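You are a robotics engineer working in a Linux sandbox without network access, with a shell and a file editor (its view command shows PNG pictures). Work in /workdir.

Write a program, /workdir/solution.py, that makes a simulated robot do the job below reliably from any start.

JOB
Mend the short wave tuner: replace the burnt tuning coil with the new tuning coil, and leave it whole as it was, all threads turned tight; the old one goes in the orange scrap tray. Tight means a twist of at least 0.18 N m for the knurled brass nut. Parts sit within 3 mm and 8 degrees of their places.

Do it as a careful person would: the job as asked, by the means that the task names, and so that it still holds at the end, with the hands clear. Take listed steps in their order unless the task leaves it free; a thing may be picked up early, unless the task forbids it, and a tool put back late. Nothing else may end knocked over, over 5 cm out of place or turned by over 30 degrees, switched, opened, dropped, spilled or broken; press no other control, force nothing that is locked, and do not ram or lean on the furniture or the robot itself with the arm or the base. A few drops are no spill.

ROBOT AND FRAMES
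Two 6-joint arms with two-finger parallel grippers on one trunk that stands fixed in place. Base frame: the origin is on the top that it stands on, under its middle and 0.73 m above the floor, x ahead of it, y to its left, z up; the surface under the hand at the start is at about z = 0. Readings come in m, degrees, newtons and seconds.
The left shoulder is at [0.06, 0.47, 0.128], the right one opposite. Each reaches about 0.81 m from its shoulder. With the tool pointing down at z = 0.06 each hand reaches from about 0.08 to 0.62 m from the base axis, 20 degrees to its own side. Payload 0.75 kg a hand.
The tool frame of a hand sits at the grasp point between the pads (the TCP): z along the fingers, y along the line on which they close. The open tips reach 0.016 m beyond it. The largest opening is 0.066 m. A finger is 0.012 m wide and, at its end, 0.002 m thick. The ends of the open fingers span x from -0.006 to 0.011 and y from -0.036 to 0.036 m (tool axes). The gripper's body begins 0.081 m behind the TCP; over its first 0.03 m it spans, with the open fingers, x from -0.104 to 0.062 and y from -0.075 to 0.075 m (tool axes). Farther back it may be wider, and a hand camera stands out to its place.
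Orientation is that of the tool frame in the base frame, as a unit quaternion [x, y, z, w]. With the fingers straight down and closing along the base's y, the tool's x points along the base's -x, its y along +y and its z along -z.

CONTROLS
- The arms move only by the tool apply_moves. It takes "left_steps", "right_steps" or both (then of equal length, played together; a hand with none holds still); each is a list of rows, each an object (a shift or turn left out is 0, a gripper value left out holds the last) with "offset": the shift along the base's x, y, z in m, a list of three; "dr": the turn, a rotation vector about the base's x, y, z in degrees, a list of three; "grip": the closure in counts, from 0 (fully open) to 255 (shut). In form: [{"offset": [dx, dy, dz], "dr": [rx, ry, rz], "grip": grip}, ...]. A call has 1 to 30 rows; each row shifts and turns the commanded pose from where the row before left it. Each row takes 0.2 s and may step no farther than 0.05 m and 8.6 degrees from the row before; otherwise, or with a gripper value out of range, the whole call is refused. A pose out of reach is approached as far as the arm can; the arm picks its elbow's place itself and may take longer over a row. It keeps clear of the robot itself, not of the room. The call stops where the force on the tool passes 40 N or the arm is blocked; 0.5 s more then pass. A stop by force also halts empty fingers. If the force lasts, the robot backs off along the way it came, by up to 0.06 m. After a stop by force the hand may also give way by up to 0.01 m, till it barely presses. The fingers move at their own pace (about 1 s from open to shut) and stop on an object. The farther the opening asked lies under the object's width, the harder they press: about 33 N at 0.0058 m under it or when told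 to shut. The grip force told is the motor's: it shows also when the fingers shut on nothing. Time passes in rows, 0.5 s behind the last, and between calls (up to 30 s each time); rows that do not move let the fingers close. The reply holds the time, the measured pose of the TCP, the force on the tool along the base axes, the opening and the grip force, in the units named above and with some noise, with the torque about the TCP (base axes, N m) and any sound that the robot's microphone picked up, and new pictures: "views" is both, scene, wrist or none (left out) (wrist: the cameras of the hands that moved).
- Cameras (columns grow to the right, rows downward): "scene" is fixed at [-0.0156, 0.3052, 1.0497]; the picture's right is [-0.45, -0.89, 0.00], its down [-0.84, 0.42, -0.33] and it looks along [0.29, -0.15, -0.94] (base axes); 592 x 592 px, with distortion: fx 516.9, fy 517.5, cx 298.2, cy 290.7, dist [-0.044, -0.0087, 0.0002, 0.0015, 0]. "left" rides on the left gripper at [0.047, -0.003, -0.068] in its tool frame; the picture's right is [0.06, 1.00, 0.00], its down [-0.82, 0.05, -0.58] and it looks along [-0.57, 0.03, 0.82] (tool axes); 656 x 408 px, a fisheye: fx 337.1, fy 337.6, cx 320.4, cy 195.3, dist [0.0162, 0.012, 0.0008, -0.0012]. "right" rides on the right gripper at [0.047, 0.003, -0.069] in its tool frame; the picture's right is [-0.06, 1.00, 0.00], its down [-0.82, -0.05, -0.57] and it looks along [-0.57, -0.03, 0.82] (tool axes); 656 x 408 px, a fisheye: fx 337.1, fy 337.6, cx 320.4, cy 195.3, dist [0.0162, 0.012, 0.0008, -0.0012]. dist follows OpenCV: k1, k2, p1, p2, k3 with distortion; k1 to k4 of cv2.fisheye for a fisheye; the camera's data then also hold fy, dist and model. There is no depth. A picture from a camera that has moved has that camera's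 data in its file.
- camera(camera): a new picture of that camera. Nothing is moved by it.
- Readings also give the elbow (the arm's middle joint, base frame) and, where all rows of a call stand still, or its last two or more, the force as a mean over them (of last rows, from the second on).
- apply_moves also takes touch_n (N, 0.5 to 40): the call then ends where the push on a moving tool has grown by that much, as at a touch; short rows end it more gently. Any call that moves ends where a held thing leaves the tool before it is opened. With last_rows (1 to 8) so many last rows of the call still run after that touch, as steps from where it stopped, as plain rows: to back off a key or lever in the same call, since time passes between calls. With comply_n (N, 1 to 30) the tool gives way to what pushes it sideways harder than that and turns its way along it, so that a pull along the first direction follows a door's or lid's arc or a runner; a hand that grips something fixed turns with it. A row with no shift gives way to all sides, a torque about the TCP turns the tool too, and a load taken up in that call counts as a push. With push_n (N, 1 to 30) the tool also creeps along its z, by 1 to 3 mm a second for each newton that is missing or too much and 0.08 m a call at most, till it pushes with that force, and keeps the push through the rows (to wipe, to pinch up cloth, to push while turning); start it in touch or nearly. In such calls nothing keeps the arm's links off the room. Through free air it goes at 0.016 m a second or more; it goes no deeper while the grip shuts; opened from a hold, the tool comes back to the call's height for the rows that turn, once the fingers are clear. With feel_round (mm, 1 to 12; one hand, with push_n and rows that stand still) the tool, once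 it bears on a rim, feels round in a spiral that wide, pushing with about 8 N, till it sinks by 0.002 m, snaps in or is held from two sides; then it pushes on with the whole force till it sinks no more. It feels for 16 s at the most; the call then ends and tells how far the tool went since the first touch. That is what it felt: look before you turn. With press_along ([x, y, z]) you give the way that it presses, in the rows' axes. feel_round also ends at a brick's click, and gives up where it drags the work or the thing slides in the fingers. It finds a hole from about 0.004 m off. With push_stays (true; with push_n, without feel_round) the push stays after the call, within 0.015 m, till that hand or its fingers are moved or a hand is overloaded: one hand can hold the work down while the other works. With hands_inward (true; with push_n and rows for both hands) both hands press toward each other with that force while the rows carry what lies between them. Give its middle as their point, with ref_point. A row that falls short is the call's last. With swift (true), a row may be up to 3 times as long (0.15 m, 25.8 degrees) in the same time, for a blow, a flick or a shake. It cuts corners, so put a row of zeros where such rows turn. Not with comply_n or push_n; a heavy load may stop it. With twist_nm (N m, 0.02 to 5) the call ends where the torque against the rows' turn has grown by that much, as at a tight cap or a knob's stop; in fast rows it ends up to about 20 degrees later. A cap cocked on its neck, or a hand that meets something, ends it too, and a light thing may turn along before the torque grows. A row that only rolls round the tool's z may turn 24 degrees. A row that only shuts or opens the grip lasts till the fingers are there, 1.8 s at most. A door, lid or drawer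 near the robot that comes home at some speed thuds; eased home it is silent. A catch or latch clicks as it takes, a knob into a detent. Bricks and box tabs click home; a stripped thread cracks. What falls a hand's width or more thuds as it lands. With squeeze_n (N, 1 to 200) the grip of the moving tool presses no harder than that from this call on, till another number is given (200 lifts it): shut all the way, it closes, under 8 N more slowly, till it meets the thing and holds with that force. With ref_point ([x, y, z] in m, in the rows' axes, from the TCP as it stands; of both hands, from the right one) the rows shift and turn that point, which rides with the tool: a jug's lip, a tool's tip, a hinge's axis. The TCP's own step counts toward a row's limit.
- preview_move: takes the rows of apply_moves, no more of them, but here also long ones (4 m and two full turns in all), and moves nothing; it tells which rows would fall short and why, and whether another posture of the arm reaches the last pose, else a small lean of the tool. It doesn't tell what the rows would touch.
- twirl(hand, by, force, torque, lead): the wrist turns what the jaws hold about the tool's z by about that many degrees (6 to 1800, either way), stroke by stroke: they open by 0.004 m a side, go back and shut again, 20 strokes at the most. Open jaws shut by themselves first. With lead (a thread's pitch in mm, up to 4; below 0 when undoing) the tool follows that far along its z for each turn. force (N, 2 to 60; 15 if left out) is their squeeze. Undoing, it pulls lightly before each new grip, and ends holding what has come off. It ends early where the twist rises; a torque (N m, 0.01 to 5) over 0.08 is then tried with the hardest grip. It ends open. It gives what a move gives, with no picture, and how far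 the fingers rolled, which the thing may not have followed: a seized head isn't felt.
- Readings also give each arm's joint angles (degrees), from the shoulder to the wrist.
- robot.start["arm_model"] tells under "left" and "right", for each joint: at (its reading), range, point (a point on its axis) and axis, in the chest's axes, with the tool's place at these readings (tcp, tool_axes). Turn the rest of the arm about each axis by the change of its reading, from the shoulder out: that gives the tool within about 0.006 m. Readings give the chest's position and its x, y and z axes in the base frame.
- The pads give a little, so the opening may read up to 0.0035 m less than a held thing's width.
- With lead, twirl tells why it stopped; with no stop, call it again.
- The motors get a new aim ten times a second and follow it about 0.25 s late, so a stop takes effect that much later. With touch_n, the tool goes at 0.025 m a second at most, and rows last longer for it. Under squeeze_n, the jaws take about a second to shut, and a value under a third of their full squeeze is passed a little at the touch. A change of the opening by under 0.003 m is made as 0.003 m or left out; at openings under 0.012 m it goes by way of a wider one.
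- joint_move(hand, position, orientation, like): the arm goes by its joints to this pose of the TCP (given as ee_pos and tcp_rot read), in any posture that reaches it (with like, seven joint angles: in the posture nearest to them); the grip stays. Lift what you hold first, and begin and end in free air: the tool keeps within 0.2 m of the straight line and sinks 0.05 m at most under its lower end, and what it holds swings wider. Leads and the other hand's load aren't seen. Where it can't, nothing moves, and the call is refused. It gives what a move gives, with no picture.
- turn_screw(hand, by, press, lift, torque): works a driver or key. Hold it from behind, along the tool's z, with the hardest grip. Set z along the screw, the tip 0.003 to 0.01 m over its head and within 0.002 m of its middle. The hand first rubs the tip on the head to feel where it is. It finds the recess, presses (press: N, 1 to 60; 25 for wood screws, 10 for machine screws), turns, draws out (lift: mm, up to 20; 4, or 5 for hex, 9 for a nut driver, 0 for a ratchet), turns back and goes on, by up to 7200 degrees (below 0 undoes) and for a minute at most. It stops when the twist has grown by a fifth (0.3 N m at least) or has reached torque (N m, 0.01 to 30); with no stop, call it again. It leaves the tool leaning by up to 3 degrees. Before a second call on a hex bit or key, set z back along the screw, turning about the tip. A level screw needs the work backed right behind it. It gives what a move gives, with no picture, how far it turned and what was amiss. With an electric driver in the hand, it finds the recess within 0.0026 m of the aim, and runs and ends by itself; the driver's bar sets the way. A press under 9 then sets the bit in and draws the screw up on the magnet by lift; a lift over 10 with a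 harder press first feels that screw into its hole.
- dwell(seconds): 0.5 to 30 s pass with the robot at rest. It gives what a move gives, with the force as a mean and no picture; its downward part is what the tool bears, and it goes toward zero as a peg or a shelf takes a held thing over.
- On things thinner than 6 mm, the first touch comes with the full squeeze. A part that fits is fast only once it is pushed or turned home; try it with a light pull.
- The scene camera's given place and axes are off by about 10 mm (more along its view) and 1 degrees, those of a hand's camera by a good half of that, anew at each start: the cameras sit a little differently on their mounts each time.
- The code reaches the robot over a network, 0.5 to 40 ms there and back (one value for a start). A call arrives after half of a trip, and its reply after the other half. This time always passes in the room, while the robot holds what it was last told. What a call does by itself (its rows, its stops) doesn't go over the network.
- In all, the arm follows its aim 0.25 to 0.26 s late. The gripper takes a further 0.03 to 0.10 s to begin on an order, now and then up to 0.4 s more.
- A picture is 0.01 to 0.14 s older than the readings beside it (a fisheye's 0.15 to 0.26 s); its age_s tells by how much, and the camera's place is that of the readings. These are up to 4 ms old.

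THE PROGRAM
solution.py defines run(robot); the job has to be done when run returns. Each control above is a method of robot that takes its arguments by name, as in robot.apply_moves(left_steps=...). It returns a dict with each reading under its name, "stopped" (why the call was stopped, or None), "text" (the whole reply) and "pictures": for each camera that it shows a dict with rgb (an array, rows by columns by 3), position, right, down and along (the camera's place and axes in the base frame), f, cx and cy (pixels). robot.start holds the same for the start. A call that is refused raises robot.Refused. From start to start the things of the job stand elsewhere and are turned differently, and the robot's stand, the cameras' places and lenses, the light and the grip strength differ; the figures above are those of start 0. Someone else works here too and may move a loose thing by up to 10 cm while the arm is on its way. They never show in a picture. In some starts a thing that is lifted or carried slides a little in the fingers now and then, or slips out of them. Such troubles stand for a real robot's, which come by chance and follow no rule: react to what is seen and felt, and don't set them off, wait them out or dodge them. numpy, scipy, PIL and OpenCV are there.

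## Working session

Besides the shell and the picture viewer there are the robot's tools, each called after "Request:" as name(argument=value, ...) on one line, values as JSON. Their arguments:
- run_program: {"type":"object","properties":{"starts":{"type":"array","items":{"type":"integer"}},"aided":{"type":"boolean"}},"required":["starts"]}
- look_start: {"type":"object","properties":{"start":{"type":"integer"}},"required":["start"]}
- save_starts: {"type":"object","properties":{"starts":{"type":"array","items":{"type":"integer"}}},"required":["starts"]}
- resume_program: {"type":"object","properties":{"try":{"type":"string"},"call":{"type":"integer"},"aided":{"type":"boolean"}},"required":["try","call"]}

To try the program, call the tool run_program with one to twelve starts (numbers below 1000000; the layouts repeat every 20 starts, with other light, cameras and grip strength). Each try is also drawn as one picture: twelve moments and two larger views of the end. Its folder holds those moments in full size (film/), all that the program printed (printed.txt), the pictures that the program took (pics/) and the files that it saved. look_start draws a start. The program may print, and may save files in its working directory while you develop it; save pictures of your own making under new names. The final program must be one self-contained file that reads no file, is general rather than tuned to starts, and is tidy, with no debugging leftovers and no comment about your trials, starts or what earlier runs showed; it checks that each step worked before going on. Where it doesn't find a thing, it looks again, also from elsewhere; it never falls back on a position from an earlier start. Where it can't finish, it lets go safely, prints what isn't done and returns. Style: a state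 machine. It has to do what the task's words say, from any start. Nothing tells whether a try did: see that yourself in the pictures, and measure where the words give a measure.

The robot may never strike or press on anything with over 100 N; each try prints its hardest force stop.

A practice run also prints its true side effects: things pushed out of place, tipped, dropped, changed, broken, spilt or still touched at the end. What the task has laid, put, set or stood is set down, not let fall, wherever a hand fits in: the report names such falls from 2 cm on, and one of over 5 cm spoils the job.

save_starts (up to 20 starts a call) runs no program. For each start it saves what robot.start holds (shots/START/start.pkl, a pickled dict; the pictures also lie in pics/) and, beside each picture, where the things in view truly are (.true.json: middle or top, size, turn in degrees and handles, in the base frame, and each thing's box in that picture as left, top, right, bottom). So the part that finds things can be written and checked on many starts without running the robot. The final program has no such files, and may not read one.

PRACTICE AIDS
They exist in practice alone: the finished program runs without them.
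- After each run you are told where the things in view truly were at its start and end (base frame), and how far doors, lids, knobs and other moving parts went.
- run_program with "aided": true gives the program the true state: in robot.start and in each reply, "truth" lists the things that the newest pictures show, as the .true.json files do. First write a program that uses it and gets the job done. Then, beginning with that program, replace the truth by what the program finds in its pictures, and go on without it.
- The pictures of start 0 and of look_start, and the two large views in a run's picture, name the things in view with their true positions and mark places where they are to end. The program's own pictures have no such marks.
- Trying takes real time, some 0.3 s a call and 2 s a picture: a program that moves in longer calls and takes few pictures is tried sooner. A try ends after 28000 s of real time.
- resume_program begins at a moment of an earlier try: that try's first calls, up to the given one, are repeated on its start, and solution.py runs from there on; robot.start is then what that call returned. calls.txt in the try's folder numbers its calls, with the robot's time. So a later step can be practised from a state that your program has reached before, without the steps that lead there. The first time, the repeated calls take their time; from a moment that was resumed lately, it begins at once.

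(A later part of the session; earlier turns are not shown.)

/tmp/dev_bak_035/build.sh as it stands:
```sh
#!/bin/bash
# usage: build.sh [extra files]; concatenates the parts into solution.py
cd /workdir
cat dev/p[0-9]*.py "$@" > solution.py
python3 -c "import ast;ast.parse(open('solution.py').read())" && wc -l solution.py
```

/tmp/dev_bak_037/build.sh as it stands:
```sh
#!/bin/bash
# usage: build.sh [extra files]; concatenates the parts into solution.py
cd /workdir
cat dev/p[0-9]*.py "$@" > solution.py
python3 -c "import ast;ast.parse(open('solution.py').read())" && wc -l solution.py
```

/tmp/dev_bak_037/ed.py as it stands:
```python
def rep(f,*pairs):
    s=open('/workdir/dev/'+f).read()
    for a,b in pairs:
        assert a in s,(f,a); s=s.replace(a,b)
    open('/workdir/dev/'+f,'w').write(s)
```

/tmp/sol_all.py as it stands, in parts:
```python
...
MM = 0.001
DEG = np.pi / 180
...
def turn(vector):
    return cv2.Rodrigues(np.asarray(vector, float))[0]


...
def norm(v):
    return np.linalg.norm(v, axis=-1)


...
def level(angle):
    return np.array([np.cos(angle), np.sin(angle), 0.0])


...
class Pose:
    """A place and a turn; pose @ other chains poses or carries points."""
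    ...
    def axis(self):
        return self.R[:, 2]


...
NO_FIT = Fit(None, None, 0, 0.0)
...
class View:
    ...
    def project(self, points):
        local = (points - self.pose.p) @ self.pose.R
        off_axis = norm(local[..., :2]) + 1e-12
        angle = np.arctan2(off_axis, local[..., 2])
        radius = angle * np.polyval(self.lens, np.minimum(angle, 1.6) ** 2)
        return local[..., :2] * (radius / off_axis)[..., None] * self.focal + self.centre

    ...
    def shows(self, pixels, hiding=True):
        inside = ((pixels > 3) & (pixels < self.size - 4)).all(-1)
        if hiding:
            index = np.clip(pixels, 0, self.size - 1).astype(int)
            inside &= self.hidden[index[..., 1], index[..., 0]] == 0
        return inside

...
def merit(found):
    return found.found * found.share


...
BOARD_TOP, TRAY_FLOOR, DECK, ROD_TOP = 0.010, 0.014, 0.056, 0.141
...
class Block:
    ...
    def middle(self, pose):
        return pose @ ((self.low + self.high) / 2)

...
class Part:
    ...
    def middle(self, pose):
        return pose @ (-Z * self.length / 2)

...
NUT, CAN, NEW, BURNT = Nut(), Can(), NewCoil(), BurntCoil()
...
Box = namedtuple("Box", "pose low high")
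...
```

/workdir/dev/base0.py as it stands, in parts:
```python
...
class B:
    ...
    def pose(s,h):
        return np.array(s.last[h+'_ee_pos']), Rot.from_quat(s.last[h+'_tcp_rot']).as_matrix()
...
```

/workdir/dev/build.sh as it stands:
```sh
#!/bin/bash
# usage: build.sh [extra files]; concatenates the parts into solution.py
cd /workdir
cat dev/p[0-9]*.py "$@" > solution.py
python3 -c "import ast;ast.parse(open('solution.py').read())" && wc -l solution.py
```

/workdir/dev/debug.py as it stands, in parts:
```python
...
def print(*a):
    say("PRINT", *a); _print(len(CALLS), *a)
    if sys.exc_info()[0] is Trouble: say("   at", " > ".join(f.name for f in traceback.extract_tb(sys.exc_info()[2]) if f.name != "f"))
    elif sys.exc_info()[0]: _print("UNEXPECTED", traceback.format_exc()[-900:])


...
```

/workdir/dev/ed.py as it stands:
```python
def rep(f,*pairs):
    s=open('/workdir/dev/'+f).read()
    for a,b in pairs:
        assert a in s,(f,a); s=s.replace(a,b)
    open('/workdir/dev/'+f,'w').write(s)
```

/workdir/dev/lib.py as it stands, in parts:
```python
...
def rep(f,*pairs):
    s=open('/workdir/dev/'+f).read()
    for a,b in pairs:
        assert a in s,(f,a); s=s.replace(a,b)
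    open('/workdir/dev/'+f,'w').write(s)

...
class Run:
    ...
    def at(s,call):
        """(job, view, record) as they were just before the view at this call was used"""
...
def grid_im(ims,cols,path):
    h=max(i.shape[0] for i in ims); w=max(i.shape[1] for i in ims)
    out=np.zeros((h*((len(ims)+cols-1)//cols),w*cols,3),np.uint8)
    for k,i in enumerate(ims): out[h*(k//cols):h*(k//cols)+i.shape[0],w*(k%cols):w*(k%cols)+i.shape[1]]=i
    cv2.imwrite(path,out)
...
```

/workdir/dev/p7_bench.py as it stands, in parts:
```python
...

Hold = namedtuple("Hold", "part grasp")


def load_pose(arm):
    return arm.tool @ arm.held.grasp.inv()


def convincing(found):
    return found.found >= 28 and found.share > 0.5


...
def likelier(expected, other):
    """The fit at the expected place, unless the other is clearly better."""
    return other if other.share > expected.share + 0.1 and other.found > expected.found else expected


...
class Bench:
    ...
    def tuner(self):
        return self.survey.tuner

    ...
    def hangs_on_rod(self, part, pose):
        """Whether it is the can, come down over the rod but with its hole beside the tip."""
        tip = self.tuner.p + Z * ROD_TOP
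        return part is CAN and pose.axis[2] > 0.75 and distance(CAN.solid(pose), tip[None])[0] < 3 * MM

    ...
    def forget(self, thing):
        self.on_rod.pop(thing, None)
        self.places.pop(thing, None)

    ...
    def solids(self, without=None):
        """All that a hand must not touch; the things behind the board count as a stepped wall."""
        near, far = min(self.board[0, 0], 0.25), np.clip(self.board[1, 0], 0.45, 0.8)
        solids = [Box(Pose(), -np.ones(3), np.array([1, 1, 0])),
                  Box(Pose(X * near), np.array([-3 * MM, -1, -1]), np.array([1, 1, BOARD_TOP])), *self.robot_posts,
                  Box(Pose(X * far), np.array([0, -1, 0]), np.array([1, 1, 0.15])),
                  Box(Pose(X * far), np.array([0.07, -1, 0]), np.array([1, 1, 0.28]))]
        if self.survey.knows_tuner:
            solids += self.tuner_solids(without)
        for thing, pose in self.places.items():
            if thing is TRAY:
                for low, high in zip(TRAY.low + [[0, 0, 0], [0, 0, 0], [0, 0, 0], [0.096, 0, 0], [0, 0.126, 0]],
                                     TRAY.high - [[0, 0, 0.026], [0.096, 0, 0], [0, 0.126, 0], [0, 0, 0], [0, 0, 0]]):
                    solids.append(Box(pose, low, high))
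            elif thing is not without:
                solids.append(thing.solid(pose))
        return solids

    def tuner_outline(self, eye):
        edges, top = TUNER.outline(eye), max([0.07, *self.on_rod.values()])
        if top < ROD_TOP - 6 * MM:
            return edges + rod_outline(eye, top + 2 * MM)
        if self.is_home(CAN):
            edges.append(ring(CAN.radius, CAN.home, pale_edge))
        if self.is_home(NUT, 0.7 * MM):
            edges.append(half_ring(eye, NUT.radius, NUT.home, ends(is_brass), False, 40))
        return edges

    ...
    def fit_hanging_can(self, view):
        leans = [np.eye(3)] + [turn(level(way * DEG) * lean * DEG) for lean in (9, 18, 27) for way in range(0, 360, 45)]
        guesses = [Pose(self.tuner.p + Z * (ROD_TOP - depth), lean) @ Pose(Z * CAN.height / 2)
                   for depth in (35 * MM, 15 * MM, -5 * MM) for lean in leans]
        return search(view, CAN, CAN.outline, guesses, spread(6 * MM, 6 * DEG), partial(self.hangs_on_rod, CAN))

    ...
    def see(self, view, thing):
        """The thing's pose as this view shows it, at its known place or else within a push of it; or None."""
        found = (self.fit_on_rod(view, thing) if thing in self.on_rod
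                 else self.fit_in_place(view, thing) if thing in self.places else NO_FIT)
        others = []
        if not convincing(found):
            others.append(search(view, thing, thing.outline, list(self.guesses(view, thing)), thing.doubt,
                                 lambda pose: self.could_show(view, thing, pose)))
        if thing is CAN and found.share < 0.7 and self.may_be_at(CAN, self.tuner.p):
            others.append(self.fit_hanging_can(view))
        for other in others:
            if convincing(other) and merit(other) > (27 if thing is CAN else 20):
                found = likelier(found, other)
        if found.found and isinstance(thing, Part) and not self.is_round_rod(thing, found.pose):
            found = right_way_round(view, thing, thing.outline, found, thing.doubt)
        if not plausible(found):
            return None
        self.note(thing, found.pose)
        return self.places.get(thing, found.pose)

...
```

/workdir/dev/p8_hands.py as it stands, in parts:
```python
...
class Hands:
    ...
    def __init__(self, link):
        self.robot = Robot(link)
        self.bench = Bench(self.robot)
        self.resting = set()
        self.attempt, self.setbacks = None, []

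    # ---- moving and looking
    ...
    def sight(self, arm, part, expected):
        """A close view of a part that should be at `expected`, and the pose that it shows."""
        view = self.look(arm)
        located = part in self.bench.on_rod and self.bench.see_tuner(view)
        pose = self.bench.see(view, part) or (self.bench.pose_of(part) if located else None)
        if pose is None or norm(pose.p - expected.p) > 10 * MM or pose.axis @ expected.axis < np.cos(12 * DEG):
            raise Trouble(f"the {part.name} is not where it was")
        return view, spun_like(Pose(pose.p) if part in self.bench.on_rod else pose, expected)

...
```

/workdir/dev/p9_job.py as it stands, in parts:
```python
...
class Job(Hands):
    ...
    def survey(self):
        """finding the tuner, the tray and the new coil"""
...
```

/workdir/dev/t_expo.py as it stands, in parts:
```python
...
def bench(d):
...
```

```bash
cd /workdir; grep -l -E "leant on|blocked" runs/*/log.txt | tr '\n' ' '; echo; grep -h -E "leant on|blocked" $(ls runs/*/log.txt | grep -v 041_start219) | cut -c1-220 | head; cd dev; export PYTHONPATH=.:$PYTHONPATH; cat > t_back.py <<'EOF'
"""how far back the upper arms leaned in each run: min shoulder angle, and the upper arm corner's farthest |y| and least x"""
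from lib import *
for p in sorted(sum((glob.glob(f'../runs/{r}_*/views.pkl') for r in sys.argv[1:]),[])):
    n=p.split('/')[2]; R=Run(n); out=[]
    for side in ('left','right'):
        q=np.array([c[2][side+'_joint angles'] for c in R.calls if side+'_joint angles' in c[2]])
        back=-0.3*np.sin(q[:,1]*DEG); y=0.47+back*np.sin(q[:,0]*DEG); k=y.argmax()
        out.append(f"{side[0]} min {q[:,1].min():5.0f} start {q[0,1]:4.0f} ymax {y.max():.3f} (w {q[k,0]:.0f} s {q[k,1]:.0f} call {k})")
    print(n,*out)
EOF
python3 t_back.py 036 037 038 041; python3 - <<'EOF'
import cv2,numpy as np,glob
ims=[cv2.resize(cv2.imread(glob.glob(f'/workdir/runs/0[34][09]_start{1000+k}/film/00_0s.png')[0]),(300,225),interpolation=cv2.INTER_AREA) for k in range(20)]
for k,i in enumerate(ims): cv2.putText(i,str(k),(3,15),0,.5,(0,0,255),1,cv2.LINE_AA)
cv2.imwrite('/tmp/m.png',np.vstack([np.hstack(ims[i:i+5]) for i in range(0,20,5)]))
EOF
```

```text
runs/029_start44/log.txt runs/034_start135/log.txt runs/041_start202/log.txt runs/041_start219/log.txt 
1470 !! ['the right wrist leant on something, up to 6 N']
1471 !! ['the right wrist leant on something, up to 4 N']
1474 !! ['the right wrist leant on something, up to 31 N', 'stops so far: 1', 'stopped in row 6 (right hand): the arm was blocked; the commanded pose is now the measured one']
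1493 !! ['the right wrist leant on something, up to 22 N', 'stops so far: 1']
1494 !! ['the right wrist leant on something, up to 13 N', 'stops so far: 1']
1495 !! ['the right wrist leant on something, up to 12 N', 'stops so far: 1']
1511 !! ['the right wrist leant on something, up to 17 N', 'stops so far: 2', 'stopped in row 6 (right hand): the arm was blocked (hand on something outside); the commanded pose is now the measured one']
1545 !! ['the right wrist leant on something, up to 5 N', 'stops so far: 2']
1546 !! ['the right wrist leant on something, up to 4 N', 'stops so far: 2']
1549 !! ['the right wrist leant on something, up to 20 N', 'stops so far: 2']
036_start200 l min   -24 start    7 ymax 0.510 (w 19 s -24 call 729) r min   -25 start  -24 ymax 0.513 (w 20 s -25 call 233)
036_start201 l min   -24 start   -8 ymax 0.507 (w 17 s -24 call 207) r min   -25 start  -25 ymax 0.511 (w 19 s -25 call 0)
036_start202 l min   -24 start   23 ymax 0.509 (w 19 s -24 call 214) r min   -24 start  -24 ymax 0.508 (w 18 s -24 call 4)
036_start203 l min   -25 start   23 ymax 0.509 (w 18 s -25 call 348) r min   -25 start  -24 ymax 0.510 (w 18 s -25 call 818)
036_start204 l min   -25 start    2 ymax 0.522 (w 42 s -15 call 212) r min   -25 start  -25 ymax 0.506 (w 17 s -25 call 173)
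036_start205 l min   -25 start   29 ymax 0.511 (w 19 s -25 call 335) r min   -25 start  -24 ymax 0.520 (w 70 s -10 call 120)
036_start206 l min   -25 start   18 ymax 0.510 (w 19 s -24 call 255) r min   -25 start  -24 ymax 0.510 (w 18 s -25 call 706)
036_start207 l min   -24 start    9 ymax 0.532 (w 36 s -21 call 248) r min   -25 start  -24 ymax 0.506 (w 17 s -24 call 208)
036_start208 l min   -25 start   -0 ymax 0.512 (w 20 s -25 call 733) r min   -25 start  -24 ymax 0.508 (w 18 s -24 call 4)
036_start209 l min   -25 start   22 ymax 0.511 (w 19 s -25 call 253) r min   -25 start  -24 ymax 0.512 (w 20 s -25 call 717)
037_start210 l min   -25 start   14 ymax 0.512 (w 19 s -25 call 301) r min   -24 start  -24 ymax 0.508 (w 18 s -24 call 0)
037_start211 l min   -25 start   19 ymax 0.506 (w 17 s -24 call 7) r min   -24 start  -24 ymax 0.509 (w 18 s -24 call 17)
037_start212 l min   -25 start   15 ymax 0.507 (w 17 s -25 call 198) r min   -25 start  -25 ymax 0.509 (w 18 s -25 call 361)
037_start213 l min   -24 start   22 ymax 0.509 (w 18 s -24 call 186) r min   -25 start  -24 ymax 0.510 (w 19 s -25 call 16)
037_start214 l min   -24 start    6 ymax 0.510 (w 19 s -24 call 154) r min   -25 start  -24 ymax 0.509 (w 18 s -24 call 1)
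037_start215 l min   -25 start   31 ymax 0.510 (w 18 s -25 call 258) r min   -25 start  -24 ymax 0.520 (w 52 s -12 call 286)
037_start216 l min   -25 start    2 ymax 0.529 (w 48 s -15 call 150) r min   -25 start  -25 ymax 0.510 (w 19 s -24 call 16)
037_start217 l min   -25 start   23 ymax 0.508 (w 18 s -24 call 10) r min   -25 start  -24 ymax 0.546 (w 61 s -17 call 367)
037_start218 l min   -25 start    6 ymax 0.540 (w 39 s -22 call 225) r min   -25 start  -25 ymax 0.507 (w 17 s -25 call 1)
037_start219 l min   -26 start   34 ymax 0.511 (w 19 s -25 call 269) r min   -24 start  -24 ymax 0.512 (w 53 s -10 call 148)
038_start203 l min   -25 start   23 ymax 0.509 (w 18 s -25 call 8) r min   -25 start  -24 ymax 0.512 (w 19 s -25 call 910)
038_start212 l min   -26 start   15 ymax 0.509 (w 17 s -26 call 812) r min   -25 start  -24 ymax 0.509 (w 18 s -25 call 393)
038_start213 l min   -25 start   22 ymax 0.509 (w 18 s -25 call 344) r min   -26 start  -24 ymax 0.511 (w 18 s -26 call 794)
038_start215 l min   -25 start   31 ymax 0.510 (w 18 s -25 call 191) r min   -25 start  -24 ymax 0.521 (w 52 s -12 call 362)
038_start218 l min   -25 start    6 ymax 0.540 (w 40 s -21 call 214) r min   -25 start  -24 ymax 0.507 (w 17 s -25 call 1)
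041_start200 l min   -48 start    7 ymax 0.657 (w 99 s -39 call 342) r min   -39 start  -24 ymax 0.657 (w 99 s -39 call 335)
041_start202 l min   -31 start   23 ymax 0.622 (w 78 s -31 call 226) r min   -25 start  -24 ymax 0.508 (w 18 s -24 call 5)
041_start219 l min   -31 start   34 ymax 0.579 (w 79 s -22 call 283) r min   -47 start  -24 ymax 0.655 (w 101 s -39 call 266)
```

View /tmp/m.png

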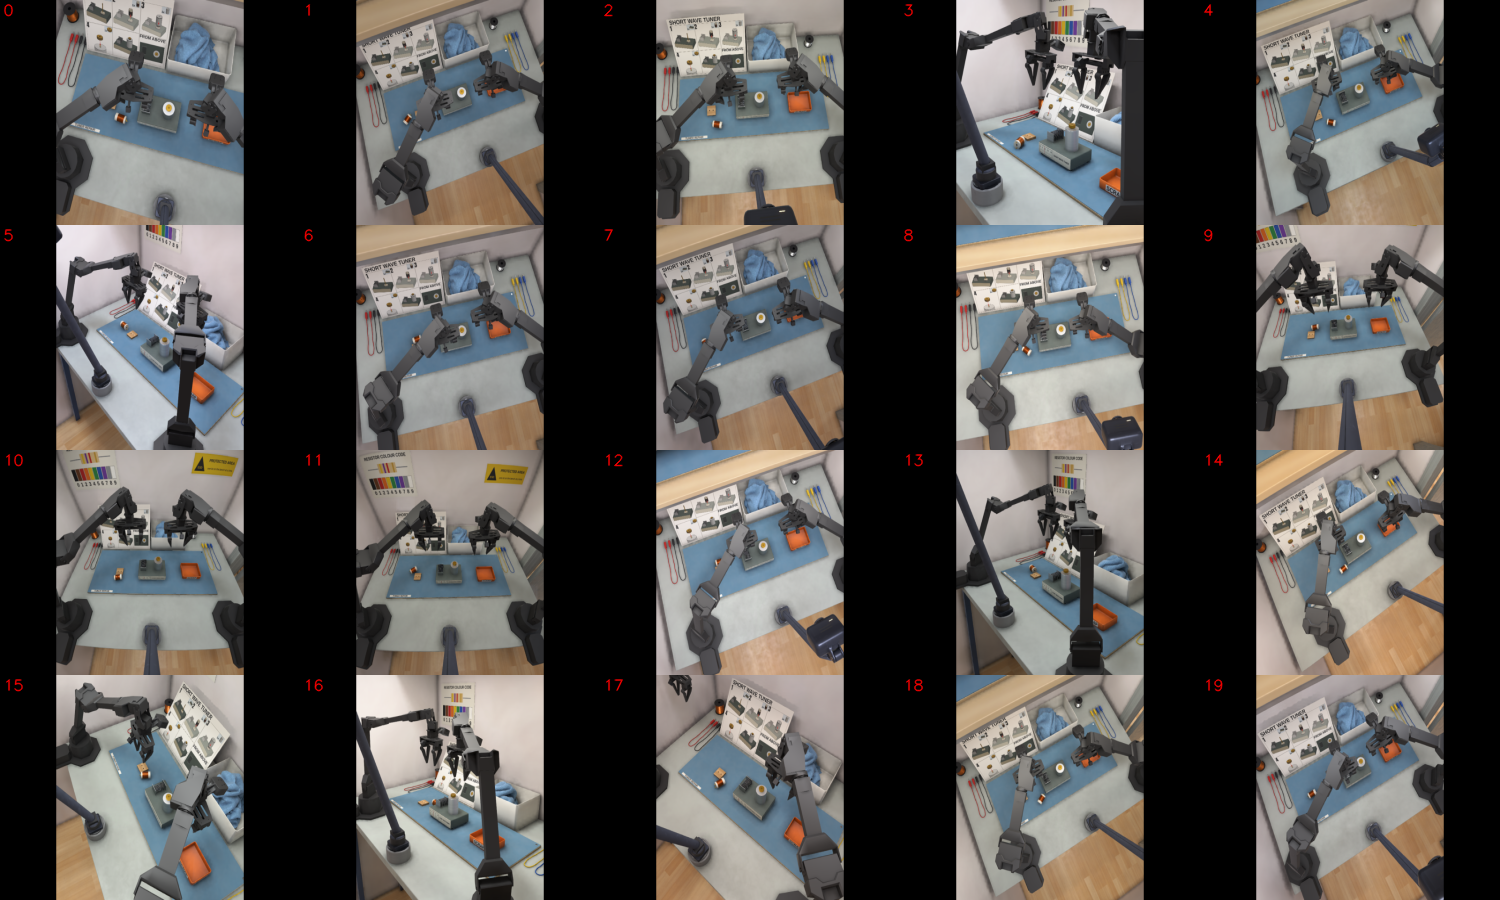

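```bash
cd /workdir/dev; export PYTHONPATH=.:$PYTHONPATH; ./L 041_start200 236 345 140 | grep -E "see can|PRINT|plan" | grep -v "0/0.00" | head -12; ./L 041_start202 242 318 140 | grep -E "see can|PRINT|plan|tuner" | head -32; cat > /tmp/v.py <<'EOF'
from lib import *
ims=[]
for run,calls in (('041_start200',(240,243,247)),('041_start202',(246,249,292))):
    R=Run(run)
    for c in calls:
        job,view,v=R.at(c); t=[x for x in v['truth'] if x['name']=='screening can']
        print(run,v['call'],[(x['centre'],x['tilt']) for x in t if 'centre' in x][:1])
        ims.append(cv2.resize(np.clip(view.image[::-1,::-1,::-1]*255,0,255).astype(np.uint8),None,fx=.7,fy=.7,interpolation=cv2.INTER_AREA))
grid_im(ims,3,'/tmp/m.png')
EOF
python3 /tmp/v.py
```

```text
 236 PRINT Trouble in taking off the can: mischief
 313 PRINT Trouble in getting the hands free and finding what is lost: the can is nowhere to be seen
 317   see can 103/0.74 [336.4  47.9 142.3]  err [-5.2 -1.1  0.3] tilt 13/13
 320   see can 102/0.73 [336.3  47.4 142. ]  err [-5.4 -1.4  0. ] tilt 14/13
 320 plan can ('left', 15, array([ 56.3,  30.1,  65.7,  -1.2,  83.1, -47.4]))
 323   see can 90/0.65 [336.3  47.9 142.3]  err [-5.4 -1.1  0.3] tilt 13/13
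 338 PRINT MISCHIEF [-12.  -14.7   0. ]
 339 PRINT Trouble in taking off the can: mischief
 343   see can 93/0.78 [333.1  62.9 143.9]  err [-5.3 -1.6  0.3] tilt 9/9
 242 PRINT Trouble in taking off the can: mischief
 246   see can 0/0.00 None  
 249   see can 0/0.00 None  
 252   see can 0/0.00 None  
 255   see can 49/0.56 [211.  205.3  40. ]  err [-113.9  217.4  -94. ] tilt 87/47
 259   see can 33/0.30 None  
 262   see can 14/0.21 None  
 265   see can 23/0.32 None  
 268   see can 20/0.37 None  
 271   see can 9/0.82 None  
 274   see can 21/0.17 None  
 275 PRINT Trouble in taking off the can: the left hand did not get where it had to go
 280   see can 13/0.21 None  
 283   see can 19/0.27 None  
 286   see can 24/0.41 [201.6 211.8  39.7]  err [-122.9  226.1  -94.2] tilt 87/47
 289   see can 19/0.17 None  
 289 plan can ('left', 35, array([ 90.9,   4.5, 144.5, -78.3,  54.9, -40.4]))
 292   see can 15/0.14 None  
 292 PRINT Trouble in taking off the can: the can is not where it was
 296   tuner True 1 77/0.50 rod moved in view [ 0.3 -0.6  0.4] err [ 2.4 -4.1  0. ] tilt 0/0
 300   tuner False 7 59/0.40 rod moved in view [0. 0. 0.] err [ 2.4 -4.1  0. ] tilt 0/0
 300 PRINT Trouble in getting the hands free and finding what is lost: the tuner is not where it was
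 304   see can 13/0.18 None  
 307   see can 39/0.28 None  
 310   see can 23/0.43 [216.5 222.1  39.8]  err [-107.9  237.   -93.3] tilt 88/47
 313   see can 15/0.21 None  
 313 plan can ('left', -55, array([ 74.7,  -4. , 140.9, -50.7,  40.5, 105.5]))
 316   see can 24/0.23 None  
 316 PRINT Trouble in taking off the can: the can is not where it was
041_start200 240 [([0.342, 0.035, 0.132], 47)]
041_start200 243 [([0.342, 0.035, 0.132], 47)]
041_start200 247 [([0.342, 0.035, 0.132], 47)]
041_start202 246 [([0.36, -0.02, 0.132], 47)]
041_start202 249 [([0.36, -0.02, 0.132], 47)]
041_start202 292 [([0.36, -0.02, 0.132], 47)]
```

View /tmp/m.png

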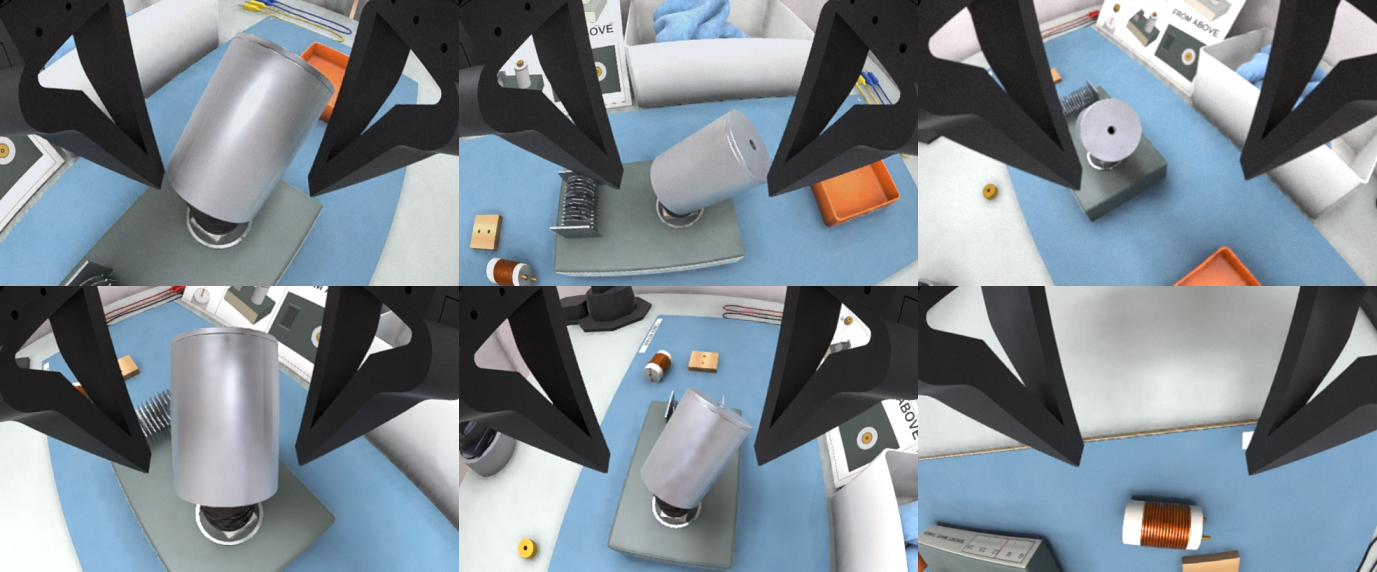

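```bash
cd /workdir/dev; export PYTHONPATH=.:$PYTHONPATH; python3 - <<'EOF'
from ed import rep
rep('p7_bench.py',
("return part is CAN and pose.axis[2] > 0.75 and distance", "return part is CAN and pose.axis[2] > 0.55 and distance"),
('''        leans = [np.eye(3)] + [turn(level(way * DEG) * lean * DEG) for lean in (9, 18, 27) for way in range(0, 360, 45)]
        guesses = [Pose(self.tuner.p + Z * (ROD_TOP - depth), lean) @ Pose(Z * CAN.height / 2)
                   for depth in (35 * MM, 15 * MM, -5 * MM) for lean in leans]
''','''        """The can hangs by its top from the rod's tip, or more steeply by its mouth from the coil."""
        middles = [(0, 0, 1), (9, 6, 8), (18, 6, 12), (32, 18, 12), (47, 25, 24)]
        guesses = [Pose(self.tuner.p, turn(Z * way * 2 * np.pi / ways))
                   @ Pose([aside * MM, 0, 0.106 if lean < 25 else 0.132], turn(Y * lean * DEG)) @ Pose(Z * CAN.height / 2)
                   for lean, aside, ways in middles for way in range(ways)]
'''),
('''        """All that a hand must not touch; the things behind the board count as a stepped wall."""
        near, far = min(self.board[0, 0], 0.25), np.clip(self.board[1, 0], 0.45, 0.8)
''','''        """All that an arm must not touch.  The things behind the board count as a stepped wall.

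        The wall at the bench's left end counts as nearer than it is, for the upper arm stands out behind the elbow.
        """
        near, far = min(self.board[0, 0], 0.25), np.clip(self.board[1, 0], 0.45, 0.8)
        left = max(0.55, self.tuner.p[1] + 0.64 if self.survey.knows_tuner else 0)
'''),
('''np.array([1, 1, 0.28]))]
''','''np.array([1, 1, 0.28])),
                  Box(Pose(Y * left), np.array([-1, 0, 0]), np.ones(3))]
'''),
('''        if top < ROD_TOP - 6 * MM:
''','''        if top < ROD_TOP - 6 * MM and not any(self.hangs_on_rod(*placed) for placed in self.places.items()):
'''))
rep('p8_hands.py',
("        self.attempt, self.setbacks = None, []\n","        self.attempt, self.setbacks, self.misses = None, [], []\n"),
('''        if pose is None or norm(pose.p - expected.p)''','''        if pose is None and part not in self.bench.on_rod:
            self.misses.append(part)
            if self.misses.count(part) % 2 == 0:
                self.bench.forget(part)
        if pose is None or norm(pose.p - expected.p)'''),
('''        """A close view of a part that should be at `expected`, and the pose that it shows."""''',
'''        """A close view of a part that should be at `expected`, and the pose that it shows.

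        A loose part that fails to show twice was perhaps never there, and has to be sought anew.
        """'''))
EOF
python3 - <<'EOF'
from ed import rep
rep('p7_bench.py',
('''        """The can hangs by its top from the rod's tip, or more steeply by its mouth from the coil."""
        middles = [(0, 0, 1), (9, 6, 8), (18, 6, 12), (32, 18, 12), (47, 25, 24)]
        guesses = [Pose(self.tuner.p, turn(Z * way * 2 * np.pi / ways))
                   @ Pose([aside * MM, 0, 0.106 if lean < 25 else 0.132], turn(Y * lean * DEG)) @ Pose(Z * CAN.height / 2)
                   for lean, aside, ways in middles for way in range(ways)]
''','''        guesses = [Pose(self.tuner.p, turn(Z * way * DEG)) @ Pose(np.array(top) * MM, turn(Y * lean * DEG))
                   for top, lean, step in HANGING_CAN for way in range(0, 360, step)]
'''),
('''Hold = namedtuple("Hold", "part grasp")
''','''Hold = namedtuple("Hold", "part grasp")
# How the can may hang, by its top from the rod's tip or by its mouth from the coil: the place of its top in mm,
# its lean in degrees, and the step in which the lean's heading is tried.
HANGING_CAN = [((0, 0, 143), 0, 360), ((8, 0, 143), 10, 45), ((17, 0, 140), 18, 30), ((37, 0, 163), 32, 30),
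               ((51, 0, 156), 47, 15)]
'''))
EOF
awk 'length>120' p[0-9]*.py; cat > t_hang.py <<'EOF'
"""replay see(CAN) with the can forgotten, on all views of the runs; report against the truth"""
from lib import *
import time
for run in sys.argv[1:]:
    R=Run(run); n=ok=miss=0; t0=time.time()
    for v in R.views[10:]:
        t=[x for x in v['truth'] or [] if x['name']=='screening can' and 'centre' in x]
        if v['held'] or not t or not (t[0]['centre'][2]>0.1): continue
        job,view,v=R.at(v['call']); b=job.bench; b.board=np.array([[0.2,b.tuner.p[1]-0.4],[0.53,b.tuner.p[1]+0.48]])
        if not view.shows(view.project(np.array(t[0]['centre']))): continue
        b.forget(CAN); p=b.see(view,CAN); n+=1
        e=None if p is None else (CAN.middle(p)-t[0]['centre'])*1e3
        good=p is not None and norm(e)<9 and abs(np.arccos(p.axis[2])/DEG-t[0]['tilt'])<5; ok+=good
        if not good: print(run,v['call'],'tilt',t[0]['tilt'],'dist',round(norm(view.pose.p-t[0]['centre']),2),e,p and round(np.arccos(p.axis[2])/DEG))
    print(run,ok,'of',n,round(time.time()-t0),'s')
EOF
python3 t_hang.py 041_start219 041_start200 041_start202
```

```text
041_start219 167 tilt 11 dist 0.15 [ 8.23 -1.58 -2.14] 2
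041_start219 193 tilt 12 dist 0.15 [ 6.65  3.49 -2.49] 3
041_start219 13 of 15 24 s
041_start200 170 tilt 10 dist 0.16 [ 1.62 -2.27 -1.55] 1
041_start200 260 tilt 47 dist 0.37 None None
041_start200 263 tilt 47 dist 0.3 None None
041_start200 274 tilt 47 dist 0.45 None None
041_start200 346 tilt 14 dist 0.2 [-4.54 -6.34  0.36] 20
041_start200 353 tilt 14 dist 0.2 [ 0.39  3.97 -1.5 ] 8
041_start200 356 tilt 14 dist 0.15 [-4.98  6.82 -3.95] 1
041_start200 20 of 27 39 s
041_start202 255 tilt 47 dist 0.25 [-113.94  217.36  -93.99] 87
041_start202 300 tilt 47 dist 0.21 None None
041_start202 310 tilt 47 dist 0.34 None None
041_start202 326 tilt 47 dist 0.34 None None
041_start202 329 tilt 47 dist 0.29 None None
041_start202 341 tilt 47 dist 0.34 None None
041_start202 344 tilt 47 dist 0.29 None None
041_start202 356 tilt 47 dist 0.34 None None
041_start202 372 tilt 47 dist 0.34 None None
041_start202 386 tilt 47 dist 0.21 None None
041_start202 396 tilt 47 dist 0.34 None None
041_start202 412 tilt 47 dist 0.34 None None
041_start202 428 tilt 47 dist 0.34 None None
041_start202 444 tilt 47 dist 0.34 None None
041_start202 460 tilt 47 dist 0.34 None None
041_start202 474 tilt 47 dist 0.21 None None
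041_start202 484 tilt 47 dist 0.34 None None
041_start202 500 tilt 47 dist 0.34 None None
041_start202 15 of 33 49 s
```

```bash
cd /workdir/dev; export PYTHONPATH=.:$PYTHONPATH; cat t_plan.py | head -40; cat t_false.py
```

```text
from lib import *
import json,time
def setup(s):
    st=pickle.load(open(f'/workdir/shots/{s}/start.pkl','rb')); J=Job(Link(st)); b=J.bench
    for a in J.robot.arms:
        v=b.view(st['pictures'][a.name],a); b.survey.see_fingers(v); b.see_tuner(v)
    b.board[:]=[[.2,b.tuner.p[1]-.4],[.53,b.tuner.p[1]+.48]]
    for a in J.robot.arms[::-1]:
        v=b.view(st['pictures'][a.name],a)
        for th in (STAND,NEW) if a.name=='left' else (TRAY,): b.see(v,th)
    if NEW in b.places: p=b.places[NEW]; b.places[NEW]=NEW.lying(p@(-Z*.03)*[1,1,0]+Z*.01,heading(p.axis))
    for th in (TRAY,STAND):
        if th in b.places: p=b.places[th]; b.places[th]=upright(p.p*[1,1,0],heading(p.R[:,0]))
    return J
def show(J,part,plan,targets=None):
    if plan is None: return 'NONE'
    a=plan.arm; g=plan.grasp; tilt=np.arctan2(g.axis[0],-g.axis[2])/DEG
    s1,_=J.best_spin(a,part,g,[J.bench.pose_of(part)]); o=f'{a.name[0]} t{tilt:.0f} s{s1:.1f}'
    if targets: 
        s2,p=J.best_spin(a,part,g,targets); o+=f'/{s2:.1f}'
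        if part is NEW: o+=f' b{-(g.inv()@(-Z*part.grip_depth))[2]*-1e3:.0f} q{(a.posture(p@g)/DEG)[3:].round()}'
    return o
if __name__=='__main__':
  for s in [int(x) for x in sys.argv[1:]]:
    J=setup(s); b=J.bench; t0=time.time(); o=f'{s} y{b.tuner.p[1]:.2f} '
    b.board[:]=[[b.tuner.p[0]-.143,b.tuner.p[1]-.4],[.53,b.tuner.p[1]+.48]]
    p=J.plan(NUT); o+='nut '+show(J,NUT,p,J.standing_room(NUT)); b.note(NUT,J.best_spin(p.arm,NUT,p.grasp,J.standing_room(NUT))[1]); o+=f' {b.places[NUT].p*1e3}'
    p=J.plan(CAN,J.standing_room(CAN)); o+=' | can '+show(J,CAN,p,J.standing_room(CAN)); b.note(CAN,J.best_spin(p.arm,CAN,p.grasp,J.standing_room(CAN))[1])
    o+=f' {(b.tuner.inv()@b.places[CAN].p)[:2]}'
    b.forget(BURNT); b.on_rod[NEW]=.118; b.places.pop(NEW,None); print(o)
    for part,spots in ((CAN,[b.places[CAN].p*[1,1,0]+Z*.01,b.tuner@np.array([-.11,-.03,.01])]),(NUT,[b.places[NUT].p*[1,1,0],b.tuner@np.array([-.11,0,.01]),b.tuner@np.array([.1,0,.01]),b.tuner@np.array([-.04,.04,DECK])])):
        T=[b.tuner+Z*part.loose]
        for spot in spots:
            o=f'   {part.name} {spot*1e3}: '
            for nm,pose in [('up',part.standing(spot)),('inv',Pose(spot,turn(Y*np.pi)))]+[(w,part.lying(spot,w*DEG)) for w in (0,90,180,270)]:
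                b.places[part]=pose; p=J.plan(part,T); how='rod'
                if p is None: p=J.plan(part,J.standing_room(part)); how='stand'
                if p is None: p=J.plan(part,J.lying_room(part)); how='lie'
                o+=f'{nm}>'+(f'{how} {p.arm.name[0]}{np.arctan2(p.grasp.axis[0],-p.grasp.axis[2])/DEG:.0f}' if p else 'NONE')+' | '
            print(o,f't{time.time()-t0:.0f}',flush=True)
"""t_false.py parts STEP : forget a part and search the view; count false and missed sightings against the truth"""
from t_show import *
import lib,multiprocessing as mp,time
cv2.setNumThreads(1)
TRUE={NUT:"knurled brass nut",CAN:"screening can",NEW:"new tuning coil",BURNT:"burnt tuning coil"}
parts=[PARTS[n] for n in sys.argv[1].split(',')]; step=int(sys.argv[2])
RUNS=sys.argv[3:] or "023_start12 023_start15 024_start13 024_start17 025_start14 025_start19 022_start4 022_start7".split()
def work(run):
    r=Run(run); out=[]
    for k,rec in enumerate(r.views):
        if rec['held'] or rec['call']<20 or (rec['call']>720 and run!='029_start44') or k%step: continue
        for part in parts:
            job,v,_=r.at(rec['call']); b=job.bench; b.survey.covariance*=0.02
            b.board=np.array([[b.tuner.p[0]-.145,b.tuner.p[1]-.42],[.535,b.tuner.p[1]+.48]])
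            if (part in (BURNT,CAN) and NUT in b.on_rod) or (part in (NEW,BURNT) and CAN in b.on_rod and part in b.on_rod): continue
            t=[x for x in rec['truth'] or [] if x['name']==TRUE[part] and 'centre' in x]
            b.forget(part)
            F=[]; pl=lib.plausible; lib.plausible=lambda f:(F.append(f),pl(f))[1]
            p=b.see(v,part); lib.plausible=pl
            inview=False; kind='-'
            if t:
                mid=np.array(t[0]['centre']); kind='stand' if t[0]['tilt']<30 else 'lie' if t[0]['tilt']<150 else 'inv'
                inview=bool(v.shows(v.project(mid+part.radius*np.vstack([np.eye(3),-np.eye(3)]))).all() and 0.12<norm(mid-v.pose.p)<0.35)
            res='none' if p is None else 'ok' if t and norm(part.middle(p)-mid)<0.022 else 'FALSE'
            if res=='ok' and abs(np.arccos(np.clip(p.axis[2],-1,1))/DEG-t[0]['tilt'])>25: res='turned'
            out.append((part.name,kind if inview else 'out',res,f"{run}:{rec['call']}",F[-1].found,round(F[-1].share,2)))
    return out
t0=time.time()
with mp.Pool(2) as P: res=sum(P.map(work,RUNS,1),[])
stat={}
for x in res: stat.setdefault(x[:3],[]).append(x[3:])
for k,s in sorted(stat.items()):
    bad=k[2] in('FALSE','turned') or (k[2]=='none' and k[1]!='out')
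    print(k,len(s),' '.join(f"{a}({f}/{h})" for a,f,h in s[:9]) if bad else np.percentile([x[2] for x in s],[0,10,50]) if k[2]=='ok' else '')
print(round(time.time()-t0),'s')
```

```bash
cd /workdir/dev; export PYTHONPATH=.:$PYTHONPATH; python3 - <<'EOF'
from ed import rep
rep('p7_bench.py',
('''        others = []
        if not convincing(found):''','''        others = [NO_FIT]
        if not convincing(found):'''),
('''        for other in others:
            if convincing(other) and merit(other) > (27 if thing is CAN else 20):
                found = likelier(found, other)
''','''        other = max(others, key=merit)
        if convincing(other) and merit(other) > (29 if thing is CAN else 20):
            found = likelier(found, other)
'''))
EOF
python3 t_hang.py 041_start219 041_start200 | cut -c1-100; ls ../runs/037_*/views.pkl | wc -l; python3 t_false.py can 2 037_start210 037_start212 037_start215 037_start217 037_start218 036_start204 | cut -c1-330
```

```text
041_start219 15 of 15 25 s
041_start200 260 tilt 47 dist 0.37 None None
041_start200 263 tilt 47 dist 0.3 None None
041_start200 274 tilt 47 dist 0.45 None None
041_start200 346 tilt 14 dist 0.2 [-4.54 -6.34  0.36] 20
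041_start200 353 tilt 14 dist 0.2 [ 0.39  3.97 -1.5 ] 8
041_start200 22 of 27 42 s
10
('can', 'out', 'none') 47 
('can', 'out', 'ok') 1 [0.63 0.63 0.63]
('can', 'stand', 'ok') 22 [0.65 0.72 0.79]
68 s
```

```bash
cd /workdir; sed -i 's/^LEFT = .*/LEFT = [15, 14, 16, 7, 22, 27]/' dev/x11.py; dev/build.sh dev/debug.py dev/x11.py
```

```text
2423 solution.py
```

Request:
run_program(starts=[219,200,202], aided=true)

```text
start 219: the program ran to its end; ended at 781 s after 478 calls; force stops 0; side effects: none; picture: runs/042_start219/film.png
truly, at the start (base frame, m): screening can middle [0.345, -0.09, 0.092], turned -90.0 degrees; new tuning coil middle [0.364, 0.26, 0.026], turned 175.0 degrees; knurled brass nut middle [0.345, -0.09, 0.134], turned -90.0 degrees; orange scrap tray top [0.345, -0.33, 0.014], turned -90.0 degrees; tuner case middle [0.345, -0.05, 0.076], turned -90.0 degrees; orange scrap tray middle [0.345, -0.33, 0.025], turned -90.0 degrees; tuner repair board middle [0.365, -0.05, 0.01], turned -90.0 degrees; blue antistatic t-shirt middle [0.635, -0.168, 0.049], its own corners (two of the hem, then the upper outer ends) [[0.543, -0.176, 0.01], [0.645, -0.148, 0.007], [0.554, -0.296, 0.017], [0.567, -0.108, 0.006]], the middle of its top edge [0.743, -0.199, 0.01], 12% lying open; washing basket middle [0.643, -0.19, 0.06], turned -90.0 degrees; yellow measuring lead middle [0.462, -0.522, 0.002]; tuner leaflet middle [0.645, 0.178, 0.133], turned -90.0 degrees; blue measuring lead middle [0.461, -0.575, 0.002]; yellow test plug middle [0.592, -0.508, 0.007], turned -90.0 degrees
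truly, at the end (base frame, m): screening can middle [0.439, -0.026, 0.046], turned 63.0 degrees; new tuning coil middle [0.364, 0.26, 0.026], turned 173.0 degrees; knurled brass nut middle [0.161, -0.173, 0.007], turned -66.0 degrees; burnt tuning coil middle [0.345, -0.09, 0.088], turned -90.0 degrees; orange scrap tray top [0.345, -0.33, 0.014], turned -90.0 degrees; orange scrap tray middle [0.345, -0.33, 0.025], turned -90.0 degrees; black measuring lead middle [0.461, 0.422, 0.002]; red measuring lead middle [0.461, 0.475, 0.002]; yellow measuring lead middle [0.462, -0.522, 0.002]; blue measuring lead middle [0.461, -0.575, 0.002]; black test plug middle [0.592, 0.408, 0.007], turned -90.0 degrees; black test plug middle [0.592, 0.436, 0.007], turned -90.0 degrees; red test plug middle [0.592, 0.461, 0.007], turned -90.0 degrees; red test plug middle [0.592, 0.489, 0.007], turned -90.0 degrees; yellow test plug middle [0.592, -0.508, 0.007], turned -90.0 degrees; tuner case middle [0.345, -0.05, 0.076], turned -90.0 degrees
157 MISCHIEF [-0.8 15.   0. ]
158 Trouble in taking off the can: mischief
189 MISCHIEF [ 2.1 13.8  0. ]
190 Trouble in taking off the can: mischief
214 MISCHIEF [10.4 12.1  0. ]
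215 Trouble in taking off the can: mischief
239 MISCHIEF [-2.   6.7  0. ]
240 Trouble in taking off the can: mischief
264 MISCHIEF [ 8.5 20.3  0. ]
265 Trouble in taking off the can: mischief
289 MISCHIEF [24.2 12.   0. ]
290 Trouble in taking off the can: mischief
326 Trouble in getting the hands free and finding what is lost: the left hand did not get where it had to go
362 Trouble in getting the hands free and finding what is lost: the left hand did not get where it had to go
383 Trouble in taking off the can: no hand can take the can where it is
387 Trouble in taking off the can: no hand can take the can where it is
391 Trouble in taking off the can: no hand can take the can where it is
395 Trouble in taking off the can: no hand can take the can where it is
422 Trouble in taking off the can: no hand can take the can where it is
426 Trouble in taking off the can: no hand can take the can where it is
430 Trouble in taking off the can: no hand can take the can where it is
434 Trouble in taking off the can: no hand can take the can where it is
438 Trouble in taking off the can: no hand can take the can where it is
442 Trouble in taking off the can: no hand can take the can where it is
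469 Trouble in taking off the can: no hand can take the can where it is
473 Trouble in taking off the can: no hand can take the can where it is
477 Trouble in taking off the can: no hand can take the can where it is
478 Not done: taking off the can, and the steps after it.

start 200: the program ran to its end; ended at 576 s after 407 calls; force stops 0; side effects: none; picture: runs/042_start200/film.png
truly, at the start (base frame, m): screening can middle [0.345, 0.06, 0.092], turned -90.0 degrees; new tuning coil middle [0.284, 0.272, 0.026], turned -174.0 degrees; knurled brass nut middle [0.345, 0.06, 0.134], turned -90.0 degrees; orange scrap tray top [0.345, -0.18, 0.014], turned -90.0 degrees; tuner case middle [0.345, 0.1, 0.076], turned -90.0 degrees; tuner repair board middle [0.365, 0.1, 0.01], turned -90.0 degrees; orange scrap tray middle [0.345, -0.18, 0.025], turned -90.0 degrees; tuner leaflet middle [0.645, 0.328, 0.133], turned -90.0 degrees; blue antistatic t-shirt middle [0.635, -0.018, 0.049], its own corners (two of the hem, then the upper outer ends) [[0.543, -0.026, 0.01], [0.645, 0.002, 0.007], [0.554, -0.146, 0.017], [0.567, 0.042, 0.006]], the middle of its top edge [0.743, -0.049, 0.01], 12% lying open; washing basket middle [0.643, -0.04, 0.06], turned -90.0 degrees; yellow measuring lead middle [0.462, -0.372, 0.002]
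truly, at the end (base frame, m): screening can middle [0.244, -0.065, 0.046], turned -1.0 degrees; new tuning coil middle [0.284, 0.272, 0.026], turned -174.0 degrees; knurled brass nut middle [0.16, 0.14, 0.007], turned -101.0 degrees; burnt tuning coil middle [0.345, 0.06, 0.088], turned -90.0 degrees; orange scrap tray top [0.345, -0.18, 0.014], turned -90.0 degrees; blue measuring lead middle [0.461, -0.425, 0.002]; yellow measuring lead middle [0.462, -0.372, 0.002]; orange scrap tray middle [0.345, -0.18, 0.025], turned -90.0 degrees; blue test plug middle [0.592, -0.411, 0.007], turned -90.0 degrees; yellow test plug middle [0.592, -0.386, 0.007], turned -90.0 degrees; blue test plug middle [0.592, -0.439, 0.007], turned -90.0 degrees; yellow test plug middle [0.592, -0.358, 0.007], turned -90.0 degrees; tuner case middle [0.345, 0.1, 0.076], turned -90.0 degrees; tuner repair board middle [0.365, 0.1, 0.01], turned -90.0 degrees
164 MISCHIEF [-13.6  -6.4   0. ]
165 Trouble in taking off the can: mischief
189 MISCHIEF [ -3.2 -13.6   0. ]
190 Trouble in taking off the can: mischief
212 MISCHIEF [-11.5  11.1   0. ]
213 Trouble in taking off the can: mischief
238 MISCHIEF [7. 0. 0.]
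239 Trouble in taking off the can: mischief
264 MISCHIEF [21.7  3.4  0. ]
265 Trouble in taking off the can: mischief
296 MISCHIEF [  5.  -26.5   0. ]
297 Trouble in taking off the can: mischief
407 The tuner is mended.

start 202: the program ran to its end; ended at 553 s after 393 calls; force stops 0; side effects: none; picture: runs/042_start202/film.png
truly, at the start (base frame, m): screening can middle [0.345, -0.04, 0.092], turned -90.0 degrees; new tuning coil middle [0.265, 0.208, 0.026], turned 176.0 degrees; knurled brass nut middle [0.345, -0.04, 0.134], turned -90.0 degrees; orange scrap tray top [0.345, -0.28, 0.014], turned -90.0 degrees; tuner case middle [0.345, 0.0, 0.076], turned -90.0 degrees; orange scrap tray middle [0.345, -0.28, 0.025], turned -90.0 degrees; tuner repair board middle [0.365, 0.0, 0.01], turned -90.0 degrees; tuner leaflet middle [0.645, 0.228, 0.133], turned -90.0 degrees; blue antistatic t-shirt middle [0.635, -0.118, 0.049], its own corners (two of the hem, then the upper outer ends) [[0.543, -0.126, 0.01], [0.645, -0.098, 0.007], [0.554, -0.246, 0.017], [0.567, -0.058, 0.006]], the middle of its top edge [0.743, -0.149, 0.01], 12% lying open; washing basket middle [0.643, -0.14, 0.06], turned -90.0 degrees; yellow measuring lead middle [0.462, -0.472, 0.002]
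truly, at the end (base frame, m): screening can middle [0.24, -0.167, 0.046], turned -162.0 degrees; new tuning coil middle [0.265, 0.208, 0.026], turned 177.0 degrees; knurled brass nut middle [0.163, -0.125, 0.007], turned -85.0 degrees; burnt tuning coil middle [0.345, -0.04, 0.088], turned -90.0 degrees; orange scrap tray top [0.345, -0.28, 0.014], turned -90.0 degrees; orange scrap tray middle [0.345, -0.28, 0.025], turned -90.0 degrees; yellow measuring lead middle [0.462, -0.472, 0.002]; blue measuring lead middle [0.461, -0.525, 0.002]; tuner case middle [0.345, 0.0, 0.076], turned -90.0 degrees; yellow test plug middle [0.592, -0.458, 0.007], turned -90.0 degrees; yellow test plug middle [0.592, -0.486, 0.007], turned -90.0 degrees; blue test plug middle [0.592, -0.511, 0.007], turned -90.0 degrees; blue test plug middle [0.592, -0.539, 0.007], turned -90.0 degrees; tuner repair board middle [0.365, 0.0, 0.01], turned -90.0 degrees; reel of fine solder middle [0.697, -0.4, 0.022], turned -90.0 degrees
163 MISCHIEF [ -9.2 -11.9   0. ]
164 Trouble in taking off the can: mischief
186 MISCHIEF [  3.6 -13.5   0. ]
187 Trouble in taking off the can: mischief
214 MISCHIEF [-15.2  -5.    0. ]
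215 Trouble in taking off the can: mischief
237 MISCHIEF [ 7.  -0.4  0. ]
238 Trouble in taking off the can: mischief
262 MISCHIEF [ 5.7 21.2  0. ]
263 Trouble in taking off the can: mischief
295 MISCHIEF [-25.   10.1   0. ]
296 Trouble in taking off the can: mischief
393 The tuner is mended.
```

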